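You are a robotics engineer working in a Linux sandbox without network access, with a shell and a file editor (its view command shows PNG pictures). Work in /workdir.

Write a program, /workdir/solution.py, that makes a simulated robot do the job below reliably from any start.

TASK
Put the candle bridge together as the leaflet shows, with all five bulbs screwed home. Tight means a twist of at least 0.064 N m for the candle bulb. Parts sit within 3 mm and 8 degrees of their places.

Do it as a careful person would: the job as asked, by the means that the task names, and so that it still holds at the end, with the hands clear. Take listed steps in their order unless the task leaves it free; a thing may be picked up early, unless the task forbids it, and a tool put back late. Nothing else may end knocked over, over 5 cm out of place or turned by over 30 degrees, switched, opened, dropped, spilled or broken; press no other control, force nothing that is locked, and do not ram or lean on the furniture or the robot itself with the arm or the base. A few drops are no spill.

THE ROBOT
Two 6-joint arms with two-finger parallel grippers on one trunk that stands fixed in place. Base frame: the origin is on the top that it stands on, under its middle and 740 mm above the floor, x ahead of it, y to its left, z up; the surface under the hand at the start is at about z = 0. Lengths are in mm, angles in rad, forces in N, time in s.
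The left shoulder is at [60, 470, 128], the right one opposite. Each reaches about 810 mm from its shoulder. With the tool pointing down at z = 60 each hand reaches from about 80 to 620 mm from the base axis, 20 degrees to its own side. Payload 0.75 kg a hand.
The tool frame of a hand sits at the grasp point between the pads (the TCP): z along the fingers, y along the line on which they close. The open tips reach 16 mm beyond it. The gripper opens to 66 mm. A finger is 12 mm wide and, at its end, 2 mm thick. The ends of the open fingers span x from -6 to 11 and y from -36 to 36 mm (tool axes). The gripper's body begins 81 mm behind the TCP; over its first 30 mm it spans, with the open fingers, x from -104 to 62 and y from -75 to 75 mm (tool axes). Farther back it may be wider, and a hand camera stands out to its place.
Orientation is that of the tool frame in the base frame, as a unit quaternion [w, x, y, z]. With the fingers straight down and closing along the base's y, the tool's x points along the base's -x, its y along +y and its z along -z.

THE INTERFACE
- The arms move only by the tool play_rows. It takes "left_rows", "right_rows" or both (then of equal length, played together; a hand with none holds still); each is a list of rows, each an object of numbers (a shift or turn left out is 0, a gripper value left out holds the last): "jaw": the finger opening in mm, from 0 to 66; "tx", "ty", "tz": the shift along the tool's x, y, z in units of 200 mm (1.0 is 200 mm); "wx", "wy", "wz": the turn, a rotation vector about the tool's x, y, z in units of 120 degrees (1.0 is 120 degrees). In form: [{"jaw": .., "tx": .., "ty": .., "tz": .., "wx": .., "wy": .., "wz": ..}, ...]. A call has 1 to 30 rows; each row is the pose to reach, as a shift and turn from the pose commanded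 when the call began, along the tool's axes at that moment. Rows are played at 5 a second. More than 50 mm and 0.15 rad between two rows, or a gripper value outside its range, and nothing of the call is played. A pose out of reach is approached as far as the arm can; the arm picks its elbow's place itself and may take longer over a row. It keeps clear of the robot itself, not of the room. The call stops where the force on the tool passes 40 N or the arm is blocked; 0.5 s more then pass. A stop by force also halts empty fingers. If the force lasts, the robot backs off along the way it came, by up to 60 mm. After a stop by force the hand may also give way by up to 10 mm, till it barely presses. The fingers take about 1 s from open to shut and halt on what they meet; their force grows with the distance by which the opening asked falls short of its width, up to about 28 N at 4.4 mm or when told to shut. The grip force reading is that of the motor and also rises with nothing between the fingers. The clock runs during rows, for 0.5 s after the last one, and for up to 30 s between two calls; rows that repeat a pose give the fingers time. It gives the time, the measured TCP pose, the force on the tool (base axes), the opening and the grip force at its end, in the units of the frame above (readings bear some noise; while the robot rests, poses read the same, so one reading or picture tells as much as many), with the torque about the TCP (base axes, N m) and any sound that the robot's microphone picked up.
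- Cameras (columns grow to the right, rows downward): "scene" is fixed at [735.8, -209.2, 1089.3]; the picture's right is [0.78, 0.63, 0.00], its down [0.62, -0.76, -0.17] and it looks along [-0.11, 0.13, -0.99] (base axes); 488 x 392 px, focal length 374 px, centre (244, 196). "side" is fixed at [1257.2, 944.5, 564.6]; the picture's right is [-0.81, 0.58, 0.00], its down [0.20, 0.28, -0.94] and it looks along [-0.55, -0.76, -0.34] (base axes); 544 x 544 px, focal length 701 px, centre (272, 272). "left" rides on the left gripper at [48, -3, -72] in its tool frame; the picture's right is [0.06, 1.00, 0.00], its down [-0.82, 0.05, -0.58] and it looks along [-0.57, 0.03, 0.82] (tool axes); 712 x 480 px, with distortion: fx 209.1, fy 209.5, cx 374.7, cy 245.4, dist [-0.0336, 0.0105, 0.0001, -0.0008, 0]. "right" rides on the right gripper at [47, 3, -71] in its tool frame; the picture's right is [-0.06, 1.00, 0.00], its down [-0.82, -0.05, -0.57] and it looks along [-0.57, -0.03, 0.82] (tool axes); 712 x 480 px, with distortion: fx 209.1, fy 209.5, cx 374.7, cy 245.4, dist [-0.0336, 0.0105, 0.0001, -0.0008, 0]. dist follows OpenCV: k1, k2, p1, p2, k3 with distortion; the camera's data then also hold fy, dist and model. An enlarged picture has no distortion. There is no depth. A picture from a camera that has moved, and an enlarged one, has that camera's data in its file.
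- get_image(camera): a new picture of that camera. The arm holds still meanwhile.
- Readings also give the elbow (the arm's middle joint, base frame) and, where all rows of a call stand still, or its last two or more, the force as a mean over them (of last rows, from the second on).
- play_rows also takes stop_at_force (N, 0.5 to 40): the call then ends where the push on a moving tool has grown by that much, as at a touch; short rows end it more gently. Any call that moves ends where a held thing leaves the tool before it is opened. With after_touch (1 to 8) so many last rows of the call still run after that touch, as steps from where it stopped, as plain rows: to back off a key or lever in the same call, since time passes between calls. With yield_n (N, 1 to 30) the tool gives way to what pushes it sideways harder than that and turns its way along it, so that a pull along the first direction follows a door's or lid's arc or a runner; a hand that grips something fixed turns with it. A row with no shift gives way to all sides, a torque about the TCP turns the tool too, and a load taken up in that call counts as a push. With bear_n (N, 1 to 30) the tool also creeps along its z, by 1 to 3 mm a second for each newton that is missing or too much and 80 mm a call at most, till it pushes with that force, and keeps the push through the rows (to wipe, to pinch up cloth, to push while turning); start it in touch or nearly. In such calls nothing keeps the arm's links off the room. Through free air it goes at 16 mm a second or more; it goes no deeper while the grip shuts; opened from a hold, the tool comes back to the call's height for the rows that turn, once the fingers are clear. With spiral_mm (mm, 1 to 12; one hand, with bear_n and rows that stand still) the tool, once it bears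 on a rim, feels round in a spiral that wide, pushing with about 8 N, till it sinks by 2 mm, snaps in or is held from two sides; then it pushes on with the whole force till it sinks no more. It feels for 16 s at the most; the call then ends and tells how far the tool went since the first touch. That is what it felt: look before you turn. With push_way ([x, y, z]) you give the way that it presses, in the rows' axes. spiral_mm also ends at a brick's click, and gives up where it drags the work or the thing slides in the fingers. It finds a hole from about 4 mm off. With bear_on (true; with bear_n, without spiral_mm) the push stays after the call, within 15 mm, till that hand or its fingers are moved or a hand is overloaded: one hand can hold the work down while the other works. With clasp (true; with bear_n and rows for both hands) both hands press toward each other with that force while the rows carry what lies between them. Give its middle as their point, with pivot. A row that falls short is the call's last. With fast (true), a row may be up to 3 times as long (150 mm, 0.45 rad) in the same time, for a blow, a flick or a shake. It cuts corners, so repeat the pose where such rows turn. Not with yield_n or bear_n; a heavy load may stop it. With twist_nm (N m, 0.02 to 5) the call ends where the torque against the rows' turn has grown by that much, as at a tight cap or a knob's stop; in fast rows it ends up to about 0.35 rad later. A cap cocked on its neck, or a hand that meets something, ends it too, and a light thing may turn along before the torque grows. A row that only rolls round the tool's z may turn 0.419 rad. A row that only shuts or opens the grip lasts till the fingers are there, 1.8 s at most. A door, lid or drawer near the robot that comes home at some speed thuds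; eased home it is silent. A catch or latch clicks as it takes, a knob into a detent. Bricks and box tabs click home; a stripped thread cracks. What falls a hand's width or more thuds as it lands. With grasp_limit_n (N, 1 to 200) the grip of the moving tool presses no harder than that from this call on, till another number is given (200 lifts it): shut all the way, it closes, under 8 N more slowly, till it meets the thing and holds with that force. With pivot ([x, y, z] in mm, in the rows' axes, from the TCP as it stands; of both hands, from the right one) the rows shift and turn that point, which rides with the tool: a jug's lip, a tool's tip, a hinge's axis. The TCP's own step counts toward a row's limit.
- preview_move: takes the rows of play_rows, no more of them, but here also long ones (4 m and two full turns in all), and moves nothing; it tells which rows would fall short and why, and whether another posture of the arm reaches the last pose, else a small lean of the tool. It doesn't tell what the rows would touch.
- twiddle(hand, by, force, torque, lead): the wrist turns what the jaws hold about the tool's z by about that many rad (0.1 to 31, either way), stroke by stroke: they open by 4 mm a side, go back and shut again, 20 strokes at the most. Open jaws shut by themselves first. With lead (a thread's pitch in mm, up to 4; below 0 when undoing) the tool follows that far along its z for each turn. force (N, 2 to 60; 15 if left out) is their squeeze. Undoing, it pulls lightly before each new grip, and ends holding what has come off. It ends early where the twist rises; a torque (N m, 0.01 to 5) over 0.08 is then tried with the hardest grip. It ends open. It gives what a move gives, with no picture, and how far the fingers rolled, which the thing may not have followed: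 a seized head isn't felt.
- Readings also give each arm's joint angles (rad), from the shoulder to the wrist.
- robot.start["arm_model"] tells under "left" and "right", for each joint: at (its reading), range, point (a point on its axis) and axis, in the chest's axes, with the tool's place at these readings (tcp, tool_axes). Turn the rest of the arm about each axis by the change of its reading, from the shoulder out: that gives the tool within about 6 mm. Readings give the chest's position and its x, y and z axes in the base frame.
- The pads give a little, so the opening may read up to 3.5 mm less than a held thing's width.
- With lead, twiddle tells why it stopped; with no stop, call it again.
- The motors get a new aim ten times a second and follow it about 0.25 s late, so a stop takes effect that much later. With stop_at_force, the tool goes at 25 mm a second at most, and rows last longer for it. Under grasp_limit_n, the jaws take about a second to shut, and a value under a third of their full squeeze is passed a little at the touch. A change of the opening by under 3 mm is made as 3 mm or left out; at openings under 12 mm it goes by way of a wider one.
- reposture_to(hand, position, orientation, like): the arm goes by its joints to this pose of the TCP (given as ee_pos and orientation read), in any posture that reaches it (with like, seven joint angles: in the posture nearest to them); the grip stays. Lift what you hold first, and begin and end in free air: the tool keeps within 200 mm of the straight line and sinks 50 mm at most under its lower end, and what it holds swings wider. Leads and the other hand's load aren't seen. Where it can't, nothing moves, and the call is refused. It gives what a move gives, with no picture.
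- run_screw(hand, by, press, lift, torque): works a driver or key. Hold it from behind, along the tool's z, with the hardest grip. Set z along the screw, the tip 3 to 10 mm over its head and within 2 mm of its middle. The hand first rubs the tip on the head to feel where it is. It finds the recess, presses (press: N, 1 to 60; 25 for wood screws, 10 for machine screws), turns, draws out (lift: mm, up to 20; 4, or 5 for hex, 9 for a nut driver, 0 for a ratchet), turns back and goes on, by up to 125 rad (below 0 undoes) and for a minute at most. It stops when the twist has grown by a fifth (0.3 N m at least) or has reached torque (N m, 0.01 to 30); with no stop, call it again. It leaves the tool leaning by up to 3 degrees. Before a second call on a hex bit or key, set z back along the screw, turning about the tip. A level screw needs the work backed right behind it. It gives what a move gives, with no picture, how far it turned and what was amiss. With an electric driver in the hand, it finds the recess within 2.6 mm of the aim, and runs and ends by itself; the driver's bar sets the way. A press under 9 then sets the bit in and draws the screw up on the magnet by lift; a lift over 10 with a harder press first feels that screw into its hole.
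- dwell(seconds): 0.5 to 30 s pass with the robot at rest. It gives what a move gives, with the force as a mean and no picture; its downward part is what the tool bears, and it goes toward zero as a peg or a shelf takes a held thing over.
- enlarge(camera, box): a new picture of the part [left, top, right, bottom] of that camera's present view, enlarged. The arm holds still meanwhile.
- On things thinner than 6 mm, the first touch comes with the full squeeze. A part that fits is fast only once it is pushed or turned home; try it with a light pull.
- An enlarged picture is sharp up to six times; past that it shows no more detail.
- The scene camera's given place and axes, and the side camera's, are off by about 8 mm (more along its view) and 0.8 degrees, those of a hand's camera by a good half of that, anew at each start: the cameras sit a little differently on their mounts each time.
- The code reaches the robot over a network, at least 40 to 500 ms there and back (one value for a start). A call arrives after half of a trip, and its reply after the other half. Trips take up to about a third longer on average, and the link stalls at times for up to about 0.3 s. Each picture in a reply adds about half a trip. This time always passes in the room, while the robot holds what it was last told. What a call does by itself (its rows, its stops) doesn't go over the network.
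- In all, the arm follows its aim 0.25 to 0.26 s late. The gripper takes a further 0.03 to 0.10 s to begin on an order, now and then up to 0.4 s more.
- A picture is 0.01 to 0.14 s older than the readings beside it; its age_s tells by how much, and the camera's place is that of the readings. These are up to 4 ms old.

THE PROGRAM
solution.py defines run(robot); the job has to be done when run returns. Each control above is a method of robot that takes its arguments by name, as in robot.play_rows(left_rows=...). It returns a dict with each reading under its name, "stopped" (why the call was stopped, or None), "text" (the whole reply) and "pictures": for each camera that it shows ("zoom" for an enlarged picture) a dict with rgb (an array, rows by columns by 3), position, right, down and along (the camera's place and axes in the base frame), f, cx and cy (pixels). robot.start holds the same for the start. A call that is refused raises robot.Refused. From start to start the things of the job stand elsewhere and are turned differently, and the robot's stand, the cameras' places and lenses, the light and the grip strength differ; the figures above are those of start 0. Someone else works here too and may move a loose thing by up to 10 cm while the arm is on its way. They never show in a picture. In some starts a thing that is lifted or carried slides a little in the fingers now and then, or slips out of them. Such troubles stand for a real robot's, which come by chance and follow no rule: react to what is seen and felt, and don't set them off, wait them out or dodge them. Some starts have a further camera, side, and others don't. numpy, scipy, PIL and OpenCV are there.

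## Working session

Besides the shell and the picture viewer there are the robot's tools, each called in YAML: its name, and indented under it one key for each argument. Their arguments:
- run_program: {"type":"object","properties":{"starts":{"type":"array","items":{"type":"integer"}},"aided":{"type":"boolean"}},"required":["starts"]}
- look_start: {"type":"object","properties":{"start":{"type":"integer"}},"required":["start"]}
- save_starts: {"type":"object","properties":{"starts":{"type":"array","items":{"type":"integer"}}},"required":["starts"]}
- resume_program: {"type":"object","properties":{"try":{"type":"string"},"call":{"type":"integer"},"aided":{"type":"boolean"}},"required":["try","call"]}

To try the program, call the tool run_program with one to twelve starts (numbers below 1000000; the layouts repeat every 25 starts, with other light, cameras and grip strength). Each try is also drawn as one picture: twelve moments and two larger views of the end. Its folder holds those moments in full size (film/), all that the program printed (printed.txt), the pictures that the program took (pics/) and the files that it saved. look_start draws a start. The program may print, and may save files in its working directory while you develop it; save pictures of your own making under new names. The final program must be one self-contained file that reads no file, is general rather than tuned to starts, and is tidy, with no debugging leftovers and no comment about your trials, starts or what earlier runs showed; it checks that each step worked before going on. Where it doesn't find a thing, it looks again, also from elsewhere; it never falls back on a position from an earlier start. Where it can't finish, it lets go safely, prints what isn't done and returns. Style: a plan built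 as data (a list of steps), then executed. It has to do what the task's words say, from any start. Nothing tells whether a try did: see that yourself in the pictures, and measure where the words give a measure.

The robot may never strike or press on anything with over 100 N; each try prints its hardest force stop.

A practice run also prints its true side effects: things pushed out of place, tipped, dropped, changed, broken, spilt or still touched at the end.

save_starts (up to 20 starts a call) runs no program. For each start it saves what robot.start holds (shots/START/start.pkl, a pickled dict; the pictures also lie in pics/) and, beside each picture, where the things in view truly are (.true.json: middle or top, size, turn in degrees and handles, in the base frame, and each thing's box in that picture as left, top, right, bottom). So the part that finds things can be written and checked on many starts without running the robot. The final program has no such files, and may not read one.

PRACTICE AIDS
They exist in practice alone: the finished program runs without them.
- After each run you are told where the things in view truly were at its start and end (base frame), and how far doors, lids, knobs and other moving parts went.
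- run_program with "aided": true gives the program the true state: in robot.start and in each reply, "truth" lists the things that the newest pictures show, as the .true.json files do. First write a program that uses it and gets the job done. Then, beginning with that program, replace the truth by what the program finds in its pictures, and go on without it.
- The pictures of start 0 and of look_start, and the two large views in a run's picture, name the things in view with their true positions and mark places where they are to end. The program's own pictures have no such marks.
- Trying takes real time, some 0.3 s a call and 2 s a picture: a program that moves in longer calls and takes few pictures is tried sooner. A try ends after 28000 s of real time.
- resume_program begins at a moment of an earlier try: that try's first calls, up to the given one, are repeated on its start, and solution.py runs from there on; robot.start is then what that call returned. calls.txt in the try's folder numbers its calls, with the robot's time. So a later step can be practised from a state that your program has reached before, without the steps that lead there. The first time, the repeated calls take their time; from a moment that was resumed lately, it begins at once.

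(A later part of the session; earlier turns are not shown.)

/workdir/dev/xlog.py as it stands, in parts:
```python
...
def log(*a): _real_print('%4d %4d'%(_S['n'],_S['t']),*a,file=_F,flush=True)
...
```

run_program:
  starts: [0,1,3]

```text
start 0: the program ran to its end; ended at 2437 s after 1536 calls; force stops 0; side effects: bulb is still touched; picture: runs/024_start0/film.png
truly, at the start (base frame, mm): candle bridge middle [460.0, 0.0, 79.0], turned 90.0 degrees; drip cup middle [662.0, -250.0, 15.0], turned 31.0 degrees; candle sleeve middle [343.0, -444.0, 10.0], turned 150.0 degrees; drip cup middle [584.0, -248.0, 14.0], turned 147.0 degrees; candle sleeve middle [579.0, -375.0, 42.0], turned 90.0 degrees; drip cup middle [515.0, -300.0, 18.0], turned 90.0 degrees; candle sleeve middle [480.0, -230.0, 28.0], turned -3.0 degrees; drip cup middle [423.0, -284.0, 18.0], turned -152.0 degrees; candle sleeve middle [423.0, -350.0, 42.0], turned 176.0 degrees; drip cup middle [309.0, -228.0, 6.0], turned -8.0 degrees; candle sleeve middle [314.0, -366.0, 30.0], turned 178.0 degrees; wooden tree middle [582.0, 207.0, 24.0], turned 65.0 degrees; wooden tree middle [561.0, 294.0, 32.0], turned 88.0 degrees; wooden tree middle [532.0, 209.0, 9.0], turned -2.0 degrees; wooden tree middle [601.0, 244.0, 24.0], turned -101.0 degrees; candle bulb middle [642.0, 209.0, 9.0], turned 1.0 degrees
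truly, at the end (base frame, mm): candle bridge middle [466.0, 6.0, 79.0], turned 91.0 degrees; drip cup middle [448.0, -160.0, 51.0], turned 38.0 degrees; candle sleeve middle [448.0, -159.0, 78.0], turned 3.0 degrees; drip cup middle [442.0, 171.0, 51.0], turned 11.0 degrees; candle sleeve middle [444.0, 88.0, 102.0], turned 61.0 degrees; drip cup middle [447.0, -77.0, 75.0], turned 116.0 degrees; candle sleeve middle [442.0, 170.0, 78.0], turned 15.0 degrees; drip cup middle [446.0, 5.0, 99.0], turned -99.0 degrees; candle sleeve middle [445.0, 5.0, 126.0], turned -113.0 degrees; drip cup middle [444.0, 88.0, 75.0], turned -145.0 degrees; candle sleeve middle [447.0, -77.0, 102.0], turned -161.0 degrees; wooden tree middle [496.0, 49.0, 33.0], turned -53.0 degrees; wooden tree middle [497.0, -35.0, 33.0], turned 136.0 degrees; wooden tree middle [494.0, 132.0, 33.0], turned 75.0 degrees; wooden tree middle [498.0, -119.0, 33.0], turned 2.0 degrees; candle bulb middle [642.0, 209.0, 9.0], turned 1.0 degrees
355 ! put a cup in place 5: the fingers do not get round a cup
449 ! put a cup in place 5: the cup does not go in
528 ! put a cup in place 5: the cup does not go in
607 ! put a cup in place 5: the cup does not go in
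712 ! put a cup in place 5: the cup does not go in
808 ! put a cup in place 5: the cup does not go in
891 ! put a cup in place 5: the cup does not go in
905 ! put a cup in place 5: a cup is not where it was
1127 ! put a cup in place 2: a cup is not where it was
1536 ! screw bulb 1 home: the right arm was stopped: stopped in row 21 (right hand): the held thing left the tool; the commanded pose i
1536 <run_path>.Abort
1536 END cpu96 seated [4, 5, 5, 1] checked 15 tight 0

start 1: the program ran to its end; ended at 1390 s after 901 calls; force stops 0; side effects: sleeve is still touched; picture: runs/024_start1/film.png
truly, at the start (base frame, mm): candle bridge middle [460.0, -14.0, 79.0], turned 87.0 degrees; drip cup middle [630.0, -425.0, 13.0], turned 22.0 degrees; candle sleeve middle [392.0, -465.0, 10.0], turned 2.0 degrees; drip cup middle [577.0, -319.0, 18.0], turned 169.0 degrees; candle sleeve middle [579.0, -375.0, 42.0], turned 90.0 degrees; drip cup middle [515.0, -300.0, 18.0], turned 90.0 degrees; candle sleeve middle [492.0, -393.0, 42.0], turned -121.0 degrees; drip cup middle [455.0, -277.0, 18.0], turned 110.0 degrees; candle sleeve middle [451.0, -375.0, 42.0], turned 90.0 degrees; drip cup middle [318.0, -244.0, 6.0], turned 104.0 degrees; candle sleeve middle [369.0, -354.0, 42.0], turned -163.0 degrees; wooden tree middle [583.0, 209.0, 24.0], turned 26.0 degrees; wooden tree middle [518.0, 246.0, 24.0], turned 65.0 degrees; wooden tree middle [483.0, 290.0, 32.0], turned 90.0 degrees; wooden tree middle [419.0, 290.0, 32.0], turned 90.0 degrees; candle bulb middle [591.0, 406.0, 28.0], turned -166.0 degrees
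truly, at the end (base frame, mm): candle bridge middle [459.0, -15.0, 79.0], turned 87.0 degrees; drip cup middle [435.0, -96.0, 75.0], turned 42.0 degrees; candle sleeve middle [563.0, 24.0, 30.0], turned -120.0 degrees; drip cup middle [430.0, -178.0, 51.0], turned 149.0 degrees; candle sleeve middle [578.0, -375.0, 42.0], turned 90.0 degrees; drip cup middle [447.0, 151.0, 51.0], turned -71.0 degrees; candle sleeve middle [491.0, -393.0, 42.0], turned -121.0 degrees; drip cup middle [443.0, 69.0, 75.0], turned -146.0 degrees; candle sleeve middle [448.0, 160.0, 141.0], turned -118.0 degrees; drip cup middle [439.0, -14.0, 99.0], turned 66.0 degrees; candle sleeve middle [368.0, -354.0, 42.0], turned -163.0 degrees; wooden tree middle [484.0, -141.0, 33.0], turned 64.0 degrees; wooden tree middle [496.0, 109.0, 33.0], turned -133.0 degrees; wooden tree middle [488.0, -58.0, 33.0], turned 136.0 degrees; wooden tree middle [492.0, 26.0, 33.0], turned -79.0 degrees; candle bulb middle [591.0, 406.0, 28.0], turned -166.0 degrees
91 ! put a tree in place 2: the fingers do not get round a tree
241 ! put a tree in place 4: the fingers do not get round a tree
330 ! put a cup in place 5: a cup is not where it was
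679 ! put a sleeve in place 5: the bridge is not where it was
730 ! put a sleeve in place 5: the fingers do not get round a sleeve
734 ! put a sleeve in place 5: a sleeve is not where it was
756 ! put a sleeve in place 5: the fingers do not get round a sleeve
767 ! put a sleeve in place 5: a sleeve is not where it was
818 ! put a sleeve in place 5: the bridge is not where it was
901 ! put a sleeve in place 5: the bridge is not where it was
901 <run_path>.Abort
901 END cpu104 seated [4, 5, 0, 0] checked 9 tight 0

start 3: the program ran to its end; ended at 1693 s after 1092 calls; force stops 0; side effects: bulb is still touched; picture: runs/024_start3/film.png
truly, at the start (base frame, mm): candle bridge middle [429.0, 9.0, 79.0], turned 95.0 degrees; drip cup middle [676.0, -430.0, 12.0], turned 79.0 degrees; candle sleeve middle [628.0, -262.0, 42.0], turned 139.0 degrees; drip cup middle [579.0, -300.0, 18.0], turned 90.0 degrees; candle sleeve middle [571.0, -358.0, 42.0], turned -76.0 degrees; drip cup middle [515.0, -300.0, 18.0], turned 90.0 degrees; candle sleeve middle [408.0, -386.0, 42.0], turned 134.0 degrees; drip cup middle [441.0, -321.0, 18.0], turned -113.0 degrees; candle sleeve middle [520.0, -219.0, 10.0], turned 1.0 degrees; drip cup middle [311.0, -287.0, 6.0], turned 76.0 degrees; candle sleeve middle [315.0, -349.0, 30.0], turned -179.0 degrees; wooden tree middle [596.0, 215.0, 24.0], turned -16.0 degrees; wooden tree middle [538.0, 218.0, 24.0], turned 137.0 degrees; wooden tree middle [483.0, 290.0, 32.0], turned 90.0 degrees; wooden tree middle [419.0, 290.0, 32.0], turned 90.0 degrees; candle bulb middle [685.0, 311.0, 28.0], turned 103.0 degrees
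truly, at the end (base frame, mm): candle bridge middle [440.0, 23.0, 79.0], turned 96.0 degrees; drip cup middle [439.0, -143.0, 51.0], turned -177.0 degrees; candle sleeve middle [402.0, 185.0, 78.0], turned 160.0 degrees; drip cup middle [412.0, 103.0, 75.0], turned -175.0 degrees; candle sleeve middle [438.0, -143.0, 78.0], turned -58.0 degrees; drip cup middle [421.0, 21.0, 99.0], turned 156.0 degrees; candle sleeve middle [412.0, 103.0, 102.0], turned 47.0 degrees; drip cup middle [403.0, 185.0, 51.0], turned -135.0 degrees; candle sleeve middle [430.0, -61.0, 102.0], turned -149.0 degrees; drip cup middle [429.0, -61.0, 75.0], turned 54.0 degrees; candle sleeve middle [421.0, 21.0, 126.0], turned 158.0 degrees; wooden tree middle [467.0, 68.0, 33.0], turned -13.0 degrees; wooden tree middle [485.0, -98.0, 33.0], turned 171.0 degrees; wooden tree middle [457.0, 151.0, 33.0], turned 111.0 degrees; wooden tree middle [476.0, -15.0, 33.0], turned 49.0 degrees; candle bulb middle [685.0, 311.0, 28.0], turned 103.0 degrees
293 ! put a cup in place 5: a cup is not where it was
860 ! screw bulb 1 home: the right arm was stopped: stopped in row 17 (right hand): the held thing left the tool; the commanded pose i
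871 ! screw bulb 1 home: the right arm was stopped: stopped in row 27 (right hand): the held thing left the tool; the commanded pose i
977 ! screw bulb 2 home: the right arm was stopped: stopped in row 23 (right hand): the held thing left the tool; the commanded pose i
988 ! screw bulb 2 home: the right arm was stopped: stopped in row 17 (right hand): the held thing left the tool; the commanded pose i
999 ! screw bulb 2 home: the right arm was stopped: stopped in row 22 (right hand): the held thing left the tool; the commanded pose i
1003 ! screw bulb 2 home: a bulb is not in its socket
1022 ! put a bulb in place 2: a bulb is not where it was
1057 ! put a bulb in place 2: the bridge is not where it was
1092 ! put a bulb in place 2: the bridge is not where it was
1092 <run_path>.Abort
1092 END cpu94 seated [4, 5, 5, 1] checked 15 tight 1
```

```bash
cd /workdir; cat > dev/L <<'EOF'
#!/bin/bash
# L run from to
awk -v a=${2:-0} -v b=${3:-99999} '$1+0>=a && $1+0<=b' /workdir/runs/$1/log.txt | grep -v "^ *[0-9]* *[0-9]*      [a-z]" | sed 's/  */ /g' | cut -c1-${W:-220}
EOF
chmod +x dev/L; dev/L 024_start0 47 460
```

```text
 49 125 update [('tree', [544, 303, 31], 0, 0.64), ('tree', [584, 253, 23], 0, 0.42)]
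 49 125 pinpoint tree n68 f0.80 l0.66 [ 0.4 0.3 -0.3] 0.8 [545.1 303.7 31.3] tilt0
 51 127 pinpoint tree n144 f0.80 l0.72 [ 0.7 -0.4 -0.1] 0.3 [545.7 303.3 31.3] tilt0
 56 135 ease 16.3/0.7 11.1/0.7 5.3/0.2 0.4/0.6 miss [ 0.6 -0. 0.4] owed [-0.3 0.2 0.8] F [0.7, -0.8, 2.0]
 58 137 grip 0 16.5 Tq [0.01, 0.08, -0.03] F [0.9, 0.1, 2.6]
 60 139 check_grip tree n123 f0.70 l0.52 [-0. 0.3 -0.2] 0.1
 60 139 INSERT tree bridge[-20 82] h19/12 jaw32 q [-0.8 0.5 1. 0. 1.4 0.1]
 62 144 check_grip tree n88 f0.75 l0.50 [ 0.2 -0.3 -0.5] 0.4
 62 144 bridge n744 f0.72 l0.64 [-0.2 -0.1 0.1] [ 0. 0. -0.1]
 64 147 check_grip tree n87 f0.76 l0.55 [ 0.1 0. -0. ] 0.3
 64 147 bridge n666 f0.82 l0.71 [-0.2 -0. 0. ] [ 0.1 -0. 0. ]
 74 161 ease 11.0/0.2 10.7/0.9 6.9/1.5 6.6/0.3 6.8/0.4 5.5/0.6 1.6/0.2 1.1/0.4 0.2/0.3 miss [-0.2 -0.2 0.2] owed [ 0.3 0.4 -1.8] F [6.5, -6.0, 1.9]
 75 161 check_grip tree n84 f0.74 l0.54 [-0. -0.1 -0.2] 0.4
 78 165 ease 5.5/0.6 1.2/0.5 -0.3/0.3 miss [-0.2 -0.2 -0.3] owed [ 0.2 0.6 -0.8] F [5.0, -6.6, 1.4]
 78 165 let go, foot off rest [-0.4 -0.2 -1.3] F [5.0, -6.6, 1.4]
 79 166 before opening Tq [-0.11, -0.11, -0.01] F [1.8, -0.1, -4.3]
 80 167 grip 32 32.4 Tq [0.11, 0.0, -0.04] F [4.8, -5.0, 1.0]
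 82 170 bridge n692 f0.80 l0.68 [ 0.2 -0.1 -0.3] [ 0.1 0.1 -0. ]
 82 170 check_seats tree n76 f0.80 l0.77 [-0.9 0.6 -1.2] 1.0
 82 170 seats [('tree', True, 0)]
 82 170 TAKE right tree [423. 92.1 144.2] tilt0 h20/55 jaw32 > bridge[ 31 -42] 3.2 cpu14
 86 185 bridge n434 f0.79 l0.64 [ 0.3 0.1 -0.2] [ 0. 0.1 -0.1]
 86 185 pinpoint tree n72 f0.83 l0.79 [ 1.1 0.7 -0.4] 1.4 [424. 92.7 143.8] tilt1
 88 188 pinpoint tree n178 f0.77 l0.66 [ 0. -0.4 -0. ] 0.9 [424.1 92.3 143.8] tilt0
 94 197 ease 17.5/0.8 12.4/1.0 6.2/1.0 0.6/0.6 0.1/0.8 miss [-0.5 -0.5 0.1] owed [1. 0.2 0.7] F [-0.6, 0.3, 1.7]
 96 199 grip 0 16.5 Tq [-0.07, 0.01, -0.01] F [0.9, 1.1, 1.0]
 98 202 check_grip tree n159 f0.69 l0.66 [-0.3 -0.7 0.9] 0.6
 98 202 INSERT tree bridge[-20 82] h16/55 jaw32 q [ 1.1 0.6 1.2 -0.8 0.6 1.1]
 100 205 check_grip tree n102 f0.69 l0.62 [ 0.4 -0. -0.1] 0.6
 100 205 bridge n306 f0.78 l0.62 [ 0.3 0.1 -0. ] [ 0. 0.2 -0.1]
 102 208 check_grip tree n122 f0.68 l0.61 [-0.2 0.1 0.2] 0.4
 102 208 bridge n248 f0.81 l0.65 [ 0.5 0.1 -0.2] [0.1 0.1 0. ]
 110 220 ease 7.8/1.1 5.2/1.0 5.5/0.5 5.2/0.3 4.0/0.5 1.1/0.3 -1.1/0.6 miss [-0.1 0.6 -1.1] owed [ 0.2 -0.3 0.3] F [-0.9, -2.1, 1.1]
 111 220 check_grip tree n108 f0.67 l0.59 [-0.1 -0. 0.2] 1.4
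 113 223 ease 4.7/0.7 -0.1/0.7 miss [-0.4 -0.5 -0.1] owed [0.6 0.2 0. ] F [2.5, 3.9, 3.6]
 113 223 let go, foot off rest [ 0.5 -0.4 -1.3] F [2.5, 3.9, 3.6]
 114 224 before opening Tq [0.01, -0.01, -0.03] F [2.2, 3.6, 2.6]
 115 225 grip 32 32.4 Tq [0.06, -0.01, 0.04] F [0.3, 1.8, 0.8]
 117 228 bridge n272 f0.80 l0.60 [ 0.6 -0. -0.6] [ 0.1 0. -0. ]
 117 228 check_seats tree n100 f0.81 l0.75 [ 0.5 -0.2 -1. ] 0.5
 117 228 seats [('tree', True, 0)]
 117 228 TAKE right tree [424.4 91.2 144.4] tilt0 h20/55 jaw32 > bridge[ 31 -42] 3.2 cpu17
 119 230 bridge n384 f0.78 l0.69 [ 0.2 -0. -0.1] [ 0. 0.1 -0.1]
 119 230 pinpoint tree n68 f0.79 l0.70 [ 0.9 0.3 -0.7] 0.3 [425.3 91.6 143.7] tilt0
 121 233 pinpoint tree n170 f0.78 l0.63 [-0.5 -0.1 0. ] 0.1 [424.8 91.5 143.7] tilt0
 127 242 ease 14.1/1.3 11.4/1.3 6.9/0.6 2.1/0.3 -0.7/0.4 miss [ 0.4 -0. -0.7] owed [-0.9 0. -0.1] F [0.9, 0.1, 2.8]
 129 245 grip 0 16.5 Tq [-0.01, 0.0, 0.0] F [-1.0, 1.5, 1.0]
 131 247 check_grip tree n167 f0.62 l0.55 [-1. 0.3 0.6] 1.3
 131 247 INSERT tree bridge[ 31 -42] h17/56 jaw32 q [ 0.5 1. 0.9 1. 1.3 -1.8]
 134 257 check_grip tree n109 f0.58 l0.45 [-0.1 0.1 -0.2] 0.7
 134 257 bridge n925 f0.80 l0.67 [ 0.4 -0.5 0.9] [-0.2 -0.2 0.2]
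 136 260 check_grip tree n121 f0.57 l0.46 [ 0. 0.1 -0. ] 0.3
 136 260 bridge n876 f0.75 l0.57 [ 0.9 -1.3 0.8] [-0.2 -0.8 0.1]
 145 273 ease 10.2/1.3 7.4/0.6 6.7/0.4 4.6/0.4 3.8/1.4 3.6/1.4 3.5/1.5 3.5/1.8 miss [1.5 1. 3.5] owed [-3.5 -1.7 -6.5] F [8.0, 3.2, 6.8]
 146 273 check_grip tree n120 f0.55 l0.42 [ 0.1 -0.3 -0. ] 0.4
 150 278 check_grip tree n121 f0.55 l0.46 [-0.1 0.2 0. ] 0.3
 150 278 bridge n809 f0.77 l0.63 [-0.5 -0.2 0.9] [-0.3 -0.7 0. ]
 157 289 ease 11.2/0.6 7.3/0.9 6.8/0.5 6.6/0.1 2.7/1.0 -0.2/1.5 miss [-1.4 -0.3 -0.2] owed [1.6 0.6 1. ] F [-9.4, -4.8, 0.5]
 158 289 check_grip tree n111 f0.53 l0.38 [ 0. -0.3 -0. ] 0.3
 160 292 ease 1.0/1.9 0.2/1.7 miss [-1.6 -0.3 0.2] owed [2.6 1. 0.4] F [-11.0, -4.4, 1.6]
 160 292 let go, foot off rest [-2.3 -0.5 4.1] F [-11.0, -4.4, 1.6]
 161 293 before opening Tq [-0.06, 0.05, 0.01] F [10.1, 4.2, 1.4]
 162 294 grip 32 32.4 Tq [0.04, -0.02, -0.07] F [-0.5, -0.4, 1.1]
 164 296 bridge n1357 f0.74 l0.59 [-0.8 1.2 0.4] [ 0. 0.2 -0.1]
 164 296 check_seats tree n88 f0.78 l0.67 [-0.7 0.5 -0.7] 1.2
 164 296 seats [('tree', True, 0)]
 164 296 TAKE left tree [566.2 216.2 23.6] tilt0 h24/45 jaw32 > bridge[31 42] 3.8 cpu19
 168 311 update [('tree', [516, 218, 9], 90, 0.66), ('bulb', [626, 217, 9], 90, 0.41), ('tree', [566, 216, 23], 0, 0.39), ('tree', [584, 253, 23], 0, 0.21)]
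 168 311 pinpoint tree n76 f0.81 l0.59 [ 1.4 0.1 -1.4] 0.3 [567.7 216.4 22.2] tilt0
 170 315 pinpoint tree n176 f0.82 l0.79 [-0.5 0.1 0.3] 0.3 [567.2 216.5 22.5] tilt0
 177 325 ease 16.8/1.0 11.7/1.2 7.5/2.2 3.8/0.9 1.8/0.2 -1.6/0.1 miss [-0. 0.1 -1.6] owed [0.7 0.4 1.2] F [-0.3, -0.6, 3.0]
 179 328 grip 0 16.7 Tq [-0.08, 0.03, -0.05] F [-1.7, 1.0, 2.1]
 181 330 check_grip tree n144 f0.55 l0.40 [-2.1 1.6 0.5] 0.4
 181 330 INSERT tree bridge[31 42] h22/44 jaw25 q [-0.6 1. 0.8 -0.7 1.4 1.7]
 183 337 check_grip tree n105 f0.82 l0.79 [-0.2 -0.4 -0.5] 1.1
 183 337 bridge n708 f0.77 l0.66 [-0.2 0.3 0.2] [ 0.3 -0.4 -0.1]
 185 341 check_grip tree n106 f0.78 l0.75 [-0. -0.2 -0. ] 0.3
 185 341 bridge n572 f0.81 l0.68 [-0.4 0.9 0.3] [ 0.5 -0.1 -0.1]
 196 356 ease 15.7/1.9 11.4/1.6 8.4/0.6 3.8/0.6 3.9/0.7 3.7/1.1 3.2/1.2 2.4/1.5 2.0/1.4 0.2/1.7 miss [ 0.2 -1.7 0.2] owed [ 0.7 2.8 -3.3] F [4.1, -3.6, 1.0]
 197 356 check_grip tree n93 f0.75 l0.73 [-0.1 -0.2 0. ] 0.6
 200 361 ease 4.5/1.5 3.2/1.5 -0.0/1.9 miss [ 0.1 -1.9 -0. ] owed [ 0.3 3.2 -3.4] F [0.4, -2.1, 2.1]
 200 361 let go, foot off rest [-0.2 -1.5 -0.7] F [0.4, -2.1, 2.1]
 201 362 before opening Tq [-0.04, -0.12, 0.01] F [-9.3, 3.5, 1.4]
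 202 363 grip 25 24.6 Tq [0.06, -0.06, 0.0] F [-7.6, 5.0, 0.6]
 204 365 bridge n910 f0.81 l0.65 [0.1 0.6 0.4] [ 0.5 -0.3 -0.1]
 204 365 check_seats tree n78 f0.79 l0.66 [-0.6 0.3 -0.5] 1.2
 204 365 seats [('tree', True, 0)]
 204 365 TAKE left tree [584.2 253. 23.6] tilt0 h20/24 jaw32 > bridge[-20 82] 5.3 cpu22
 206 370 update [('bulb', [626, 218, 9], 90, 0.59), ('tree', [584, 253, 23], 0, 0.49)]
 206 370 pinpoint tree n70 f0.78 l0.63 [ 0.4 -0.9 -0.4] 1.4 [585.3 252.7 23.2] tilt1
 208 373 pinpoint tree n152 f0.76 l0.51 [0. 0.3 0. ] 0.7 [585.3 252.9 23.2] tilt0
 214 382 ease 14.8/1.7 9.2/1.1 2.5/0.6 2.9/2.5 -1.7/1.6 miss [ 1.3 0.8 -1.7] owed [-1.4 -1. 1.2] F [3.4, -1.8, 1.7]
 216 385 grip 0 16.5 Tq [0.08, 0.0, 0.05] F [-0.8, -0.6, 0.0]
 218 387 check_grip tree n123 f0.77 l0.70 [ 0.7 -1.9 -0.6] 0.8
 218 387 INSERT tree bridge[-20 82] h19/25 jaw32 q [-0.8 0.4 1.4 0. 1. -0. ]
 220 392 check_grip tree n90 f0.76 l0.70 [ 0.2 -0.1 -0.2] 0.2
 220 392 bridge n838 f0.78 l0.69 [ 0. -0.2 0.2] [ 0.1 0.1 -0. ]
 222 395 check_grip tree n90 f0.79 l0.77 [-0.2 0.1 0.2] 0.1
 222 395 bridge n873 f0.81 l0.76 [-0.2 0. -0.1] [ 0. 0. -0.1]
 230 406 ease 12.3/0.8 9.3/1.0 8.4/0.7 6.4/1.3 2.9/0.4 2.0/0.8 -0.6/0.6 miss [ 0.5 -0.3 -0.6] owed [-0.4 0.4 0.3] F [-0.3, 0.0, 1.3]
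 231 406 check_grip tree n84 f0.77 l0.64 [-0.1 0.1 0.1] 0.3
 233 410 ease 3.6/1.1 -0.9/0.5 miss [-0. -0.5 -0.9] owed [0. 0.9 0.6] F [1.2, -2.5, 4.2]
 233 410 let go, foot off rest [-0. -0.6 -2. ] F [1.2, -2.5, 4.2]
 234 411 before opening Tq [-0.14, -0.05, -0.03] F [-2.0, 3.5, -0.9]
 235 413 grip 32 32.4 Tq [-0.07, -0.07, 0.02] F [-4.1, 4.3, -0.9]
 237 415 bridge n836 f0.81 l0.72 [-0.3 0.1 -0.1] [-0. 0. -0.1]
 237 415 check_seats tree n84 f0.80 l0.79 [-0.8 0.2 -1.6] 0.8
 237 415 seats [('tree', True, 0)]
 237 415 TAKE right tree [423.2 91.4 143.8] tilt0 h20/45 jaw32 > bridge[ 31 -125] 2.4 cpu24
 240 429 bridge n538 f0.83 l0.76 [0. 0.4 0.2] [ 0.1 0. -0.1]
 240 429 pinpoint tree n70 f0.85 l0.83 [0.1 1.3 0.2] 0.8 [423.3 92.8 144. ] tilt0
 242 431 pinpoint tree n168 f0.83 l0.77 [-0.1 -0.3 -0.1] 0.1 [423.2 92.4 143.9] tilt0
 248 440 ease 17.9/0.8 10.9/1.1 8.7/0.8 5.3/0.6 3.2/0.5 miss [-0.3 0.4 3.2] owed [-0.9 0.2 -5.9] F [3.6, 2.5, 1.9]
 250 443 grip 0 17.0 Tq [-0.05, 0.06, -0.02] F [0.6, 0.6, -0.3]
 252 445 check_grip tree n148 f0.65 l0.49 [-1.5 -0.6 0.7] 4.2
 252 445 INSERT tree bridge[ 31 -125] h25/44r3 jaw32 q [ 0.4 0.8 1. 0.8 1.4 -1.8]
 254 451 check_grip tree n109 f0.67 l0.57 [-0.3 0.7 -0.6] 2.0
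 254 451 bridge n537 f0.77 l0.71 [0.3 0.2 0.4] [ 0. -0.1 -0. ]
 256 454 check_grip tree n109 f0.66 l0.55 [-0.1 -0.1 -0. ] 0.4
 256 454 bridge n398 f0.77 l0.49 [-0. -0.1 0. ] [-0.1 0.1 0. ]
 267 470 ease 12.4/0.2 10.0/0.3 8.5/0.6 6.9/0.2 5.1/0.7 2.9/0.4 2.6/0.5 2.4/0.5 1.6/0.6 -5.8/0.9 miss [-0.7 -0.5 -5.8] owed [ 0.8 -0.1 0.5] F [-3.6, -1.1, 1.9]
 268 470 check_grip tree n91 f0.52 l0.39 [ 0.3 -0. 0.5] 2.7
 269 472 ease 0.5/0.5 miss [-0.3 -0.4 0.5] owed [1. 0.4 0. ] F [3.0, 1.0, 4.4]
 269 472 let go, foot off rest [-1.7 -0.8 -0.4] F [3.0, 1.0, 4.4]
 270 473 before opening Tq [-0.04, -0.01, -0.04] F [4.7, 1.4, 3.9]
 271 475 grip 32 31.6 Tq [0.0, -0.1, 0.0] F [-4.3, -0.7, -0.4]
 273 477 bridge n630 f0.77 l0.64 [ 0.4 -0. 0.2] [ 0.2 0. -0. ]
 273 477 check_seats tree n94 f0.78 l0.71 [-0. -0.3 0.4] 1.2
 273 477 seats [('tree', True, 0)]
 273 477 TAKE left tree [516.2 218.4 9. ] tilt90 h20/-90r4 jaw25 > bridge[-20 0] 7.6 cpu26
 276 489 update [('tree', [515, 218, 9], 90, 0.59)]
 276 489 pinpoint tree n78 f0.86 l0.85 [ 0.3 0.3 -2.8] 4.1 [516. 219.2 6.2] tilt90
 278 492 pinpoint tree n160 f0.84 l0.78 [-0.1 -0. 1.3] 0.6 [515.9 219.2 7.5] tilt89
 287 505 ease 22.4/0.6 19.7/0.7 15.3/0.1 12.5/0.3 9.3/0.4 6.7/0.5 1.7/1.5 -3.4/0.2 miss [-0.3 0. -3.4] owed [-0.4 0.4 -0. ] F [7.0, -4.0, 4.7]
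 289 508 grip 0 16.5 Tq [-0.07, -0.06, -0.03] F [0.6, -0.9, 0.9]
 291 510 check_grip tree n137 f0.85 l0.81 [-1.5 0.2 0.3] 0.2
 291 510 INSERT tree bridge[-20 0] h19/-91 jaw32 q [-1. 0.5 1.8 2.6 0.9 0.4]
 294 521 check_grip tree n101 f0.86 l0.81 [ 0.3 -0.2 -0.3] 0.1
 294 521 bridge n298 f0.81 l0.71 [-0.1 0.2 -0.6] [-0.1 -0. -0.1]
 296 525 check_grip tree n101 f0.86 l0.83 [-0.1 0. 0.1] 0.2
 296 525 bridge n145 f0.75 l0.64 [ 0.3 -0.1 -0.9] [-0.1 -0. -0.2]
 303 535 ease 10.3/0.9 6.8/0.3 7.0/0.6 3.9/0.4 2.3/0.3 -0.5/0.2 miss [-0.1 -0.2 -0.5] owed [ 0. -0.2 -0.1] F [0.1, 0.7, 2.3]
 304 535 check_grip tree n93 f0.84 l0.64 [ 0. -0. 0.] 0.2
 306 538 ease 3.2/0.9 0.1/1.2 miss [ 0. -1.2 0.1] owed [0.3 1.2 0.4] F [-0.7, -0.3, 2.0]
 306 538 let go, foot off rest [ 0.3 -1.3 -1.8] F [-0.7, -0.3, 2.0]
 307 539 before opening Tq [-0.1, -0.03, 0.01] F [-1.3, 1.7, 1.2]
 308 541 grip 32 32.4 Tq [0.01, 0.01, 0.03] F [0.2, -0.7, 1.6]
 310 543 bridge n358 f0.82 l0.75 [ 0.3 -0.3 -0.5] [ 0.3 0.2 -0. ]
 310 543 check_seats tree n88 f0.79 l0.73 [ 1. 0.6 -1.1] 1.3
 310 543 seats [('tree', True, 0)]
 310 543 TAKE left tree [424.9 9.3 168.3] tilt1 h20/35 jaw32 > bridge[ 31 125] 2.4 cpu29
 312 551 bridge n676 f0.77 l0.70 [ 0.1 -0.6 -1.5] [ 0. 0.2 -0.1]
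 312 551 pinpoint tree n66 f0.80 l0.72 [ 0.2 -0.7 -0.5] 0.3 [425.1 8.6 167.8] tilt1
 314 553 pinpoint tree n150 f0.81 l0.73 [ 0.3 -0.1 0.1] 0.6 [425.4 8.5 167.9] tilt0
 320 562 ease 15.4/1.3 11.5/1.2 7.2/1.4 0.9/1.6 -1.8/1.2 miss [ 1.1 0.4 -1.8] owed [-1. -0.1 2.1] F [2.5, -2.7, 2.3]
 322 565 grip 0 16.7 Tq [-0.04, -0.03, 0.02] F [-2.0, 2.3, -0.1]
 324 567 check_grip tree n129 f0.81 l0.74 [-0.2 -0.4 -0.2] 0.8
 324 567 INSERT tree bridge[ 31 125] h17/35 jaw32 q [-0.5 0.7 1.2 -0.6 1.2 1.7]
 326 573 check_grip tree n89 f0.79 l0.73 [-0. -0. -0.1] 0.5
 326 573 bridge n434 f0.75 l0.64 [-0.9 -0.1 -0.5] [-0. -0. 0.2]
 328 576 check_grip tree n97 f0.77 l0.71 [0. 0. 0.1] 0.3
 328 576 bridge n390 f0.79 l0.62 [-0.4 0.7 0.3] [ 0.3 0.4 -0.1]
 340 593 ease 11.5/1.9 9.8/1.3 3.9/1.4 3.9/1.0 4.0/0.4 3.9/0.5 3.7/1.8 2.1/1.2 1.8/1.2 1.6/1.2 -0.7/1.2 miss [-0.2 -1.2 -0.7] owed [-0.3 2.4 -3.5] F [3.9, -3.3, 2.7]
 341 593 check_grip tree n85 f0.75 l0.60 [-0.1 -0.3 -0.1] 0.3
 343 596 ease 1.8/1.7 0.2/1.3 miss [-0.3 -1.2 0.2] owed [ 0.1 2.7 -3. ] F [-1.5, -1.6, 2.6]
 343 596 let go, foot off rest [-0.4 -0.8 3.5] F [-1.5, -1.6, 2.6]
 344 597 before opening Tq [-0.08, -0.06, -0.06] F [1.5, -1.0, 0.0]
 345 599 grip 32 31.9 Tq [0.06, 0.09, 0.02] F [-1.0, -0.1, 0.9]
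 347 601 bridge n632 f0.76 l0.67 [-0.2 0.6 0.4] [0.2 0. 0. ]
 347 601 check_seats tree n72 f0.82 l0.74 [-0.1 -0. -0.5] 0.2
 347 601 seats [('tree', True, 0)]
 347 601 TAKE right cup [ 645.7 -240.7 19.2] tilt35 h6/65r-9 jaw50 > bridge[-20 165] 3.8 cpu31
 350 615 update [('cup', [645, -241, 15], 37, 0.53)]
 350 615 pinpoint cup n105 f0.79 l0.70 [ 0.6 1.5 -2. ] 0.1 [ 646.2 -239.5 13.5] tilt37
 352 617 pinpoint cup n237 f0.79 l0.73 [-0.5 -1. 1.6] 0.6 [ 645.7 -240.5 15.1] tilt37
 355 622 ease 16.8/3.5 19.9/1.4 miss [-3.5 0.5 19.7] owed [ 1.6 0.2 -9. ] F [-6.3, -0.6, 1.8]
 355 622 PRINT Trouble while trying to put a cup in place 5: the fingers do not get round a cup
 355 622 TAKE right cup [ 568.6 -239.1 20.4] tilt12 h6/55r-10 jaw50 > bridge[-20 165] 5.0 cpu33
 357 629 update [('cup', [567, -239, 14], 32, 0.58)]
 357 629 pinpoint cup n146 f0.74 l0.60 [ 0.2 -0.3 -0.3] 1.4 [ 567.7 -239.4 13.8] tilt33
 357 629 follow_part failed
 357 629 TAKE right cup [ 567.7 -239.4 13.8] tilt33 h9/65r-10 jaw50 > bridge[-20 165] 4.0 cpu33
 359 637 pinpoint cup n107 f0.81 l0.78 [ 0.6 1.3 -1.1] 0.3 [ 568.3 -238.1 12.7] tilt32
 361 640 pinpoint cup n252 f0.76 l0.65 [-0.6 -0.7 1.4] 0.3 [ 567.6 -238.9 14.1] tilt33
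 369 651 ease 17.9/0.8 12.1/1.3 7.3/1.5 4.2/1.3 0.7/2.6 0.8/3.9 -0.0/4.1 miss [ 4. -0.4 0.8] owed [-2.9 0.2 -1.6] F [0.6, 0.4, 2.2]
 371 654 grip 0 34.0 Tq [-0.04, -0.02, 0.0] F [-3.2, -1.1, -0.1]
 373 656 check_grip cup n90 f0.74 l0.39 [ 0.1 -3.4 1.2] 1.8
 373 656 INSERT cup bridge[-20 165] h9/63 jaw43 q [ 1.1 0.9 0.9 -1. 0.5 1.1]
 376 665 check_grip cup n66 f0.75 l0.45 [-0.4 -0.4 0. ] 0.6
 376 665 bridge n160 f0.79 l0.67 [ 0. 0.2 -0.2] [-0. 0.1 -0.2]
 378 671 check_grip cup n70 f0.74 l0.43 [0.4 0.2 0.1] 0.7
 378 671 bridge n127 f0.80 l0.71 [-0.1 -0.1 0.3] [-0. -0.1 0.3]
 382 677 ease 11.1/2.3 13.6/0.3 15.9/0.3 miss [ 0. 0.3 15.9] owed [-0.2 0.3 -6.4] F [1.2, 1.4, 0.1]
 383 677 check_grip cup n151 f0.77 l0.49 [-0.8 -0.5 0.5] 1.8
 387 682 check_grip cup n151 f0.69 l0.53 [-0.3 -0.2 0.1] 0.4
 387 682 bridge n103 f0.75 l0.62 [ 0.2 0.3 -0.1] [-0.1 0. 0.1]
 398 697 ease 9.1/0.9 8.6/0.7 5.9/0.8 6.3/0.7 5.9/1.1 5.5/2.1 5.4/2.1 5.6/1.4 5.6/1.4 5.5/1.3 miss [-0.2 1.3 5.5] owed [ 0.2 -3.9 -6.3] F [3.3, 10.8, 7.6]
 399 697 check_grip cup n151 f0.66 l0.38 [-0.4 -0.1 0.1] 1.3
 403 702 check_grip cup n152 f0.63 l0.38 [-0.9 -0.5 0.3] 0.4
 403 702 bridge n105 f0.76 l0.66 [0.1 0.3 0.1] [-0.1 0. -0. ]
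 412 715 ease 7.0/0.3 6.1/0.2 7.0/0.7 7.1/1.4 6.0/2.5 6.0/2.1 6.0/2.0 5.8/1.9 miss [1.8 0.7 5.8] owed [-3.6 -1.5 -5.8] F [-0.7, -2.1, 3.7]
 413 715 check_grip cup n153 f0.63 l0.40 [ 0.2 0.2 -0.2] 0.9
 417 720 check_grip cup n153 f0.67 l0.45 [ 0. -0. 0.3] 1.1
 417 720 bridge n111 f0.77 l0.68 [-0. -0.3 0.2] [-0.1 -0. -0.1]
 421 726 ease 6.5/1.2 6.3/0.4 6.4/0.6 miss [-0.5 -0.2 6.4] owed [ 0.3 0.8 -5.7] F [3.9, 8.5, -0.1]
 422 726 check_grip cup n151 f0.76 l0.49 [ 0.2 0.1 -0.3] 1.3
 426 731 check_grip cup n153 f0.64 l0.40 [-0.7 -0.5 0.3] 0.6
 426 731 bridge n120 f0.80 l0.68 [ 0.1 -0.3 0. ] [ 0. -0. -0.1]
 436 745 ease 18.2/1.4 14.4/1.1 8.6/0.5 7.2/0.3 6.1/0.6 6.1/0.8 6.1/0.7 6.0/0.7 6.0/0.8 miss [-0.3 0.7 6. ] owed [ 0.1 -2.7 -6.8] F [2.4, 7.9, 4.2]
 437 745 check_grip cup n153 f0.69 l0.42 [ 0.6 0.3 -0.4] 1.2
 441 750 check_grip cup n95 f0.72 l0.40 [-0.1 0.1 0.1] 1.4
 441 750 bridge n112 f0.79 l0.71 [ 0.2 -0.1 0.2] [-0.1 -0. 0.1]
 445 757 ease 13.8/0.8 14.2/0.8 19.3/1.3 miss [-1. 0.9 19.3] owed [ 1.1 -0.3 -8.6] F [-3.1, -9.4, -1.2]
 446 757 check_grip cup n153 f0.67 l0.51 [1. 0.4 0. ] 0.3
 449 762 PRINT Trouble while trying to put a cup in place 5: the cup does not go in
 450 763 grip 0 33.5 Tq [-0.08, 0.03, -0.05] F [5.5, 13.5, -1.5]
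 450 763 INSERT cup bridge[-20 165] h8/60 jaw50 q [ 1.1 1. 0.7 -0.8 0.6 0.9]
 452 767 check_grip cup n151 f0.73 l0.57 [ 0.5 0.2 -0.3] 1.0
 452 767 bridge n161 f0.76 l0.56 [ 0.3 -0. 0.1] [ 0.1 0.1 -0.1]
 454 773 check_grip cup n152 f0.68 l0.37 [-1. -0.3 0.2] 1.0
 454 773 bridge n96 f0.75 l0.64 [0.2 0.4 0. ] [-0. 0. 0.]
```

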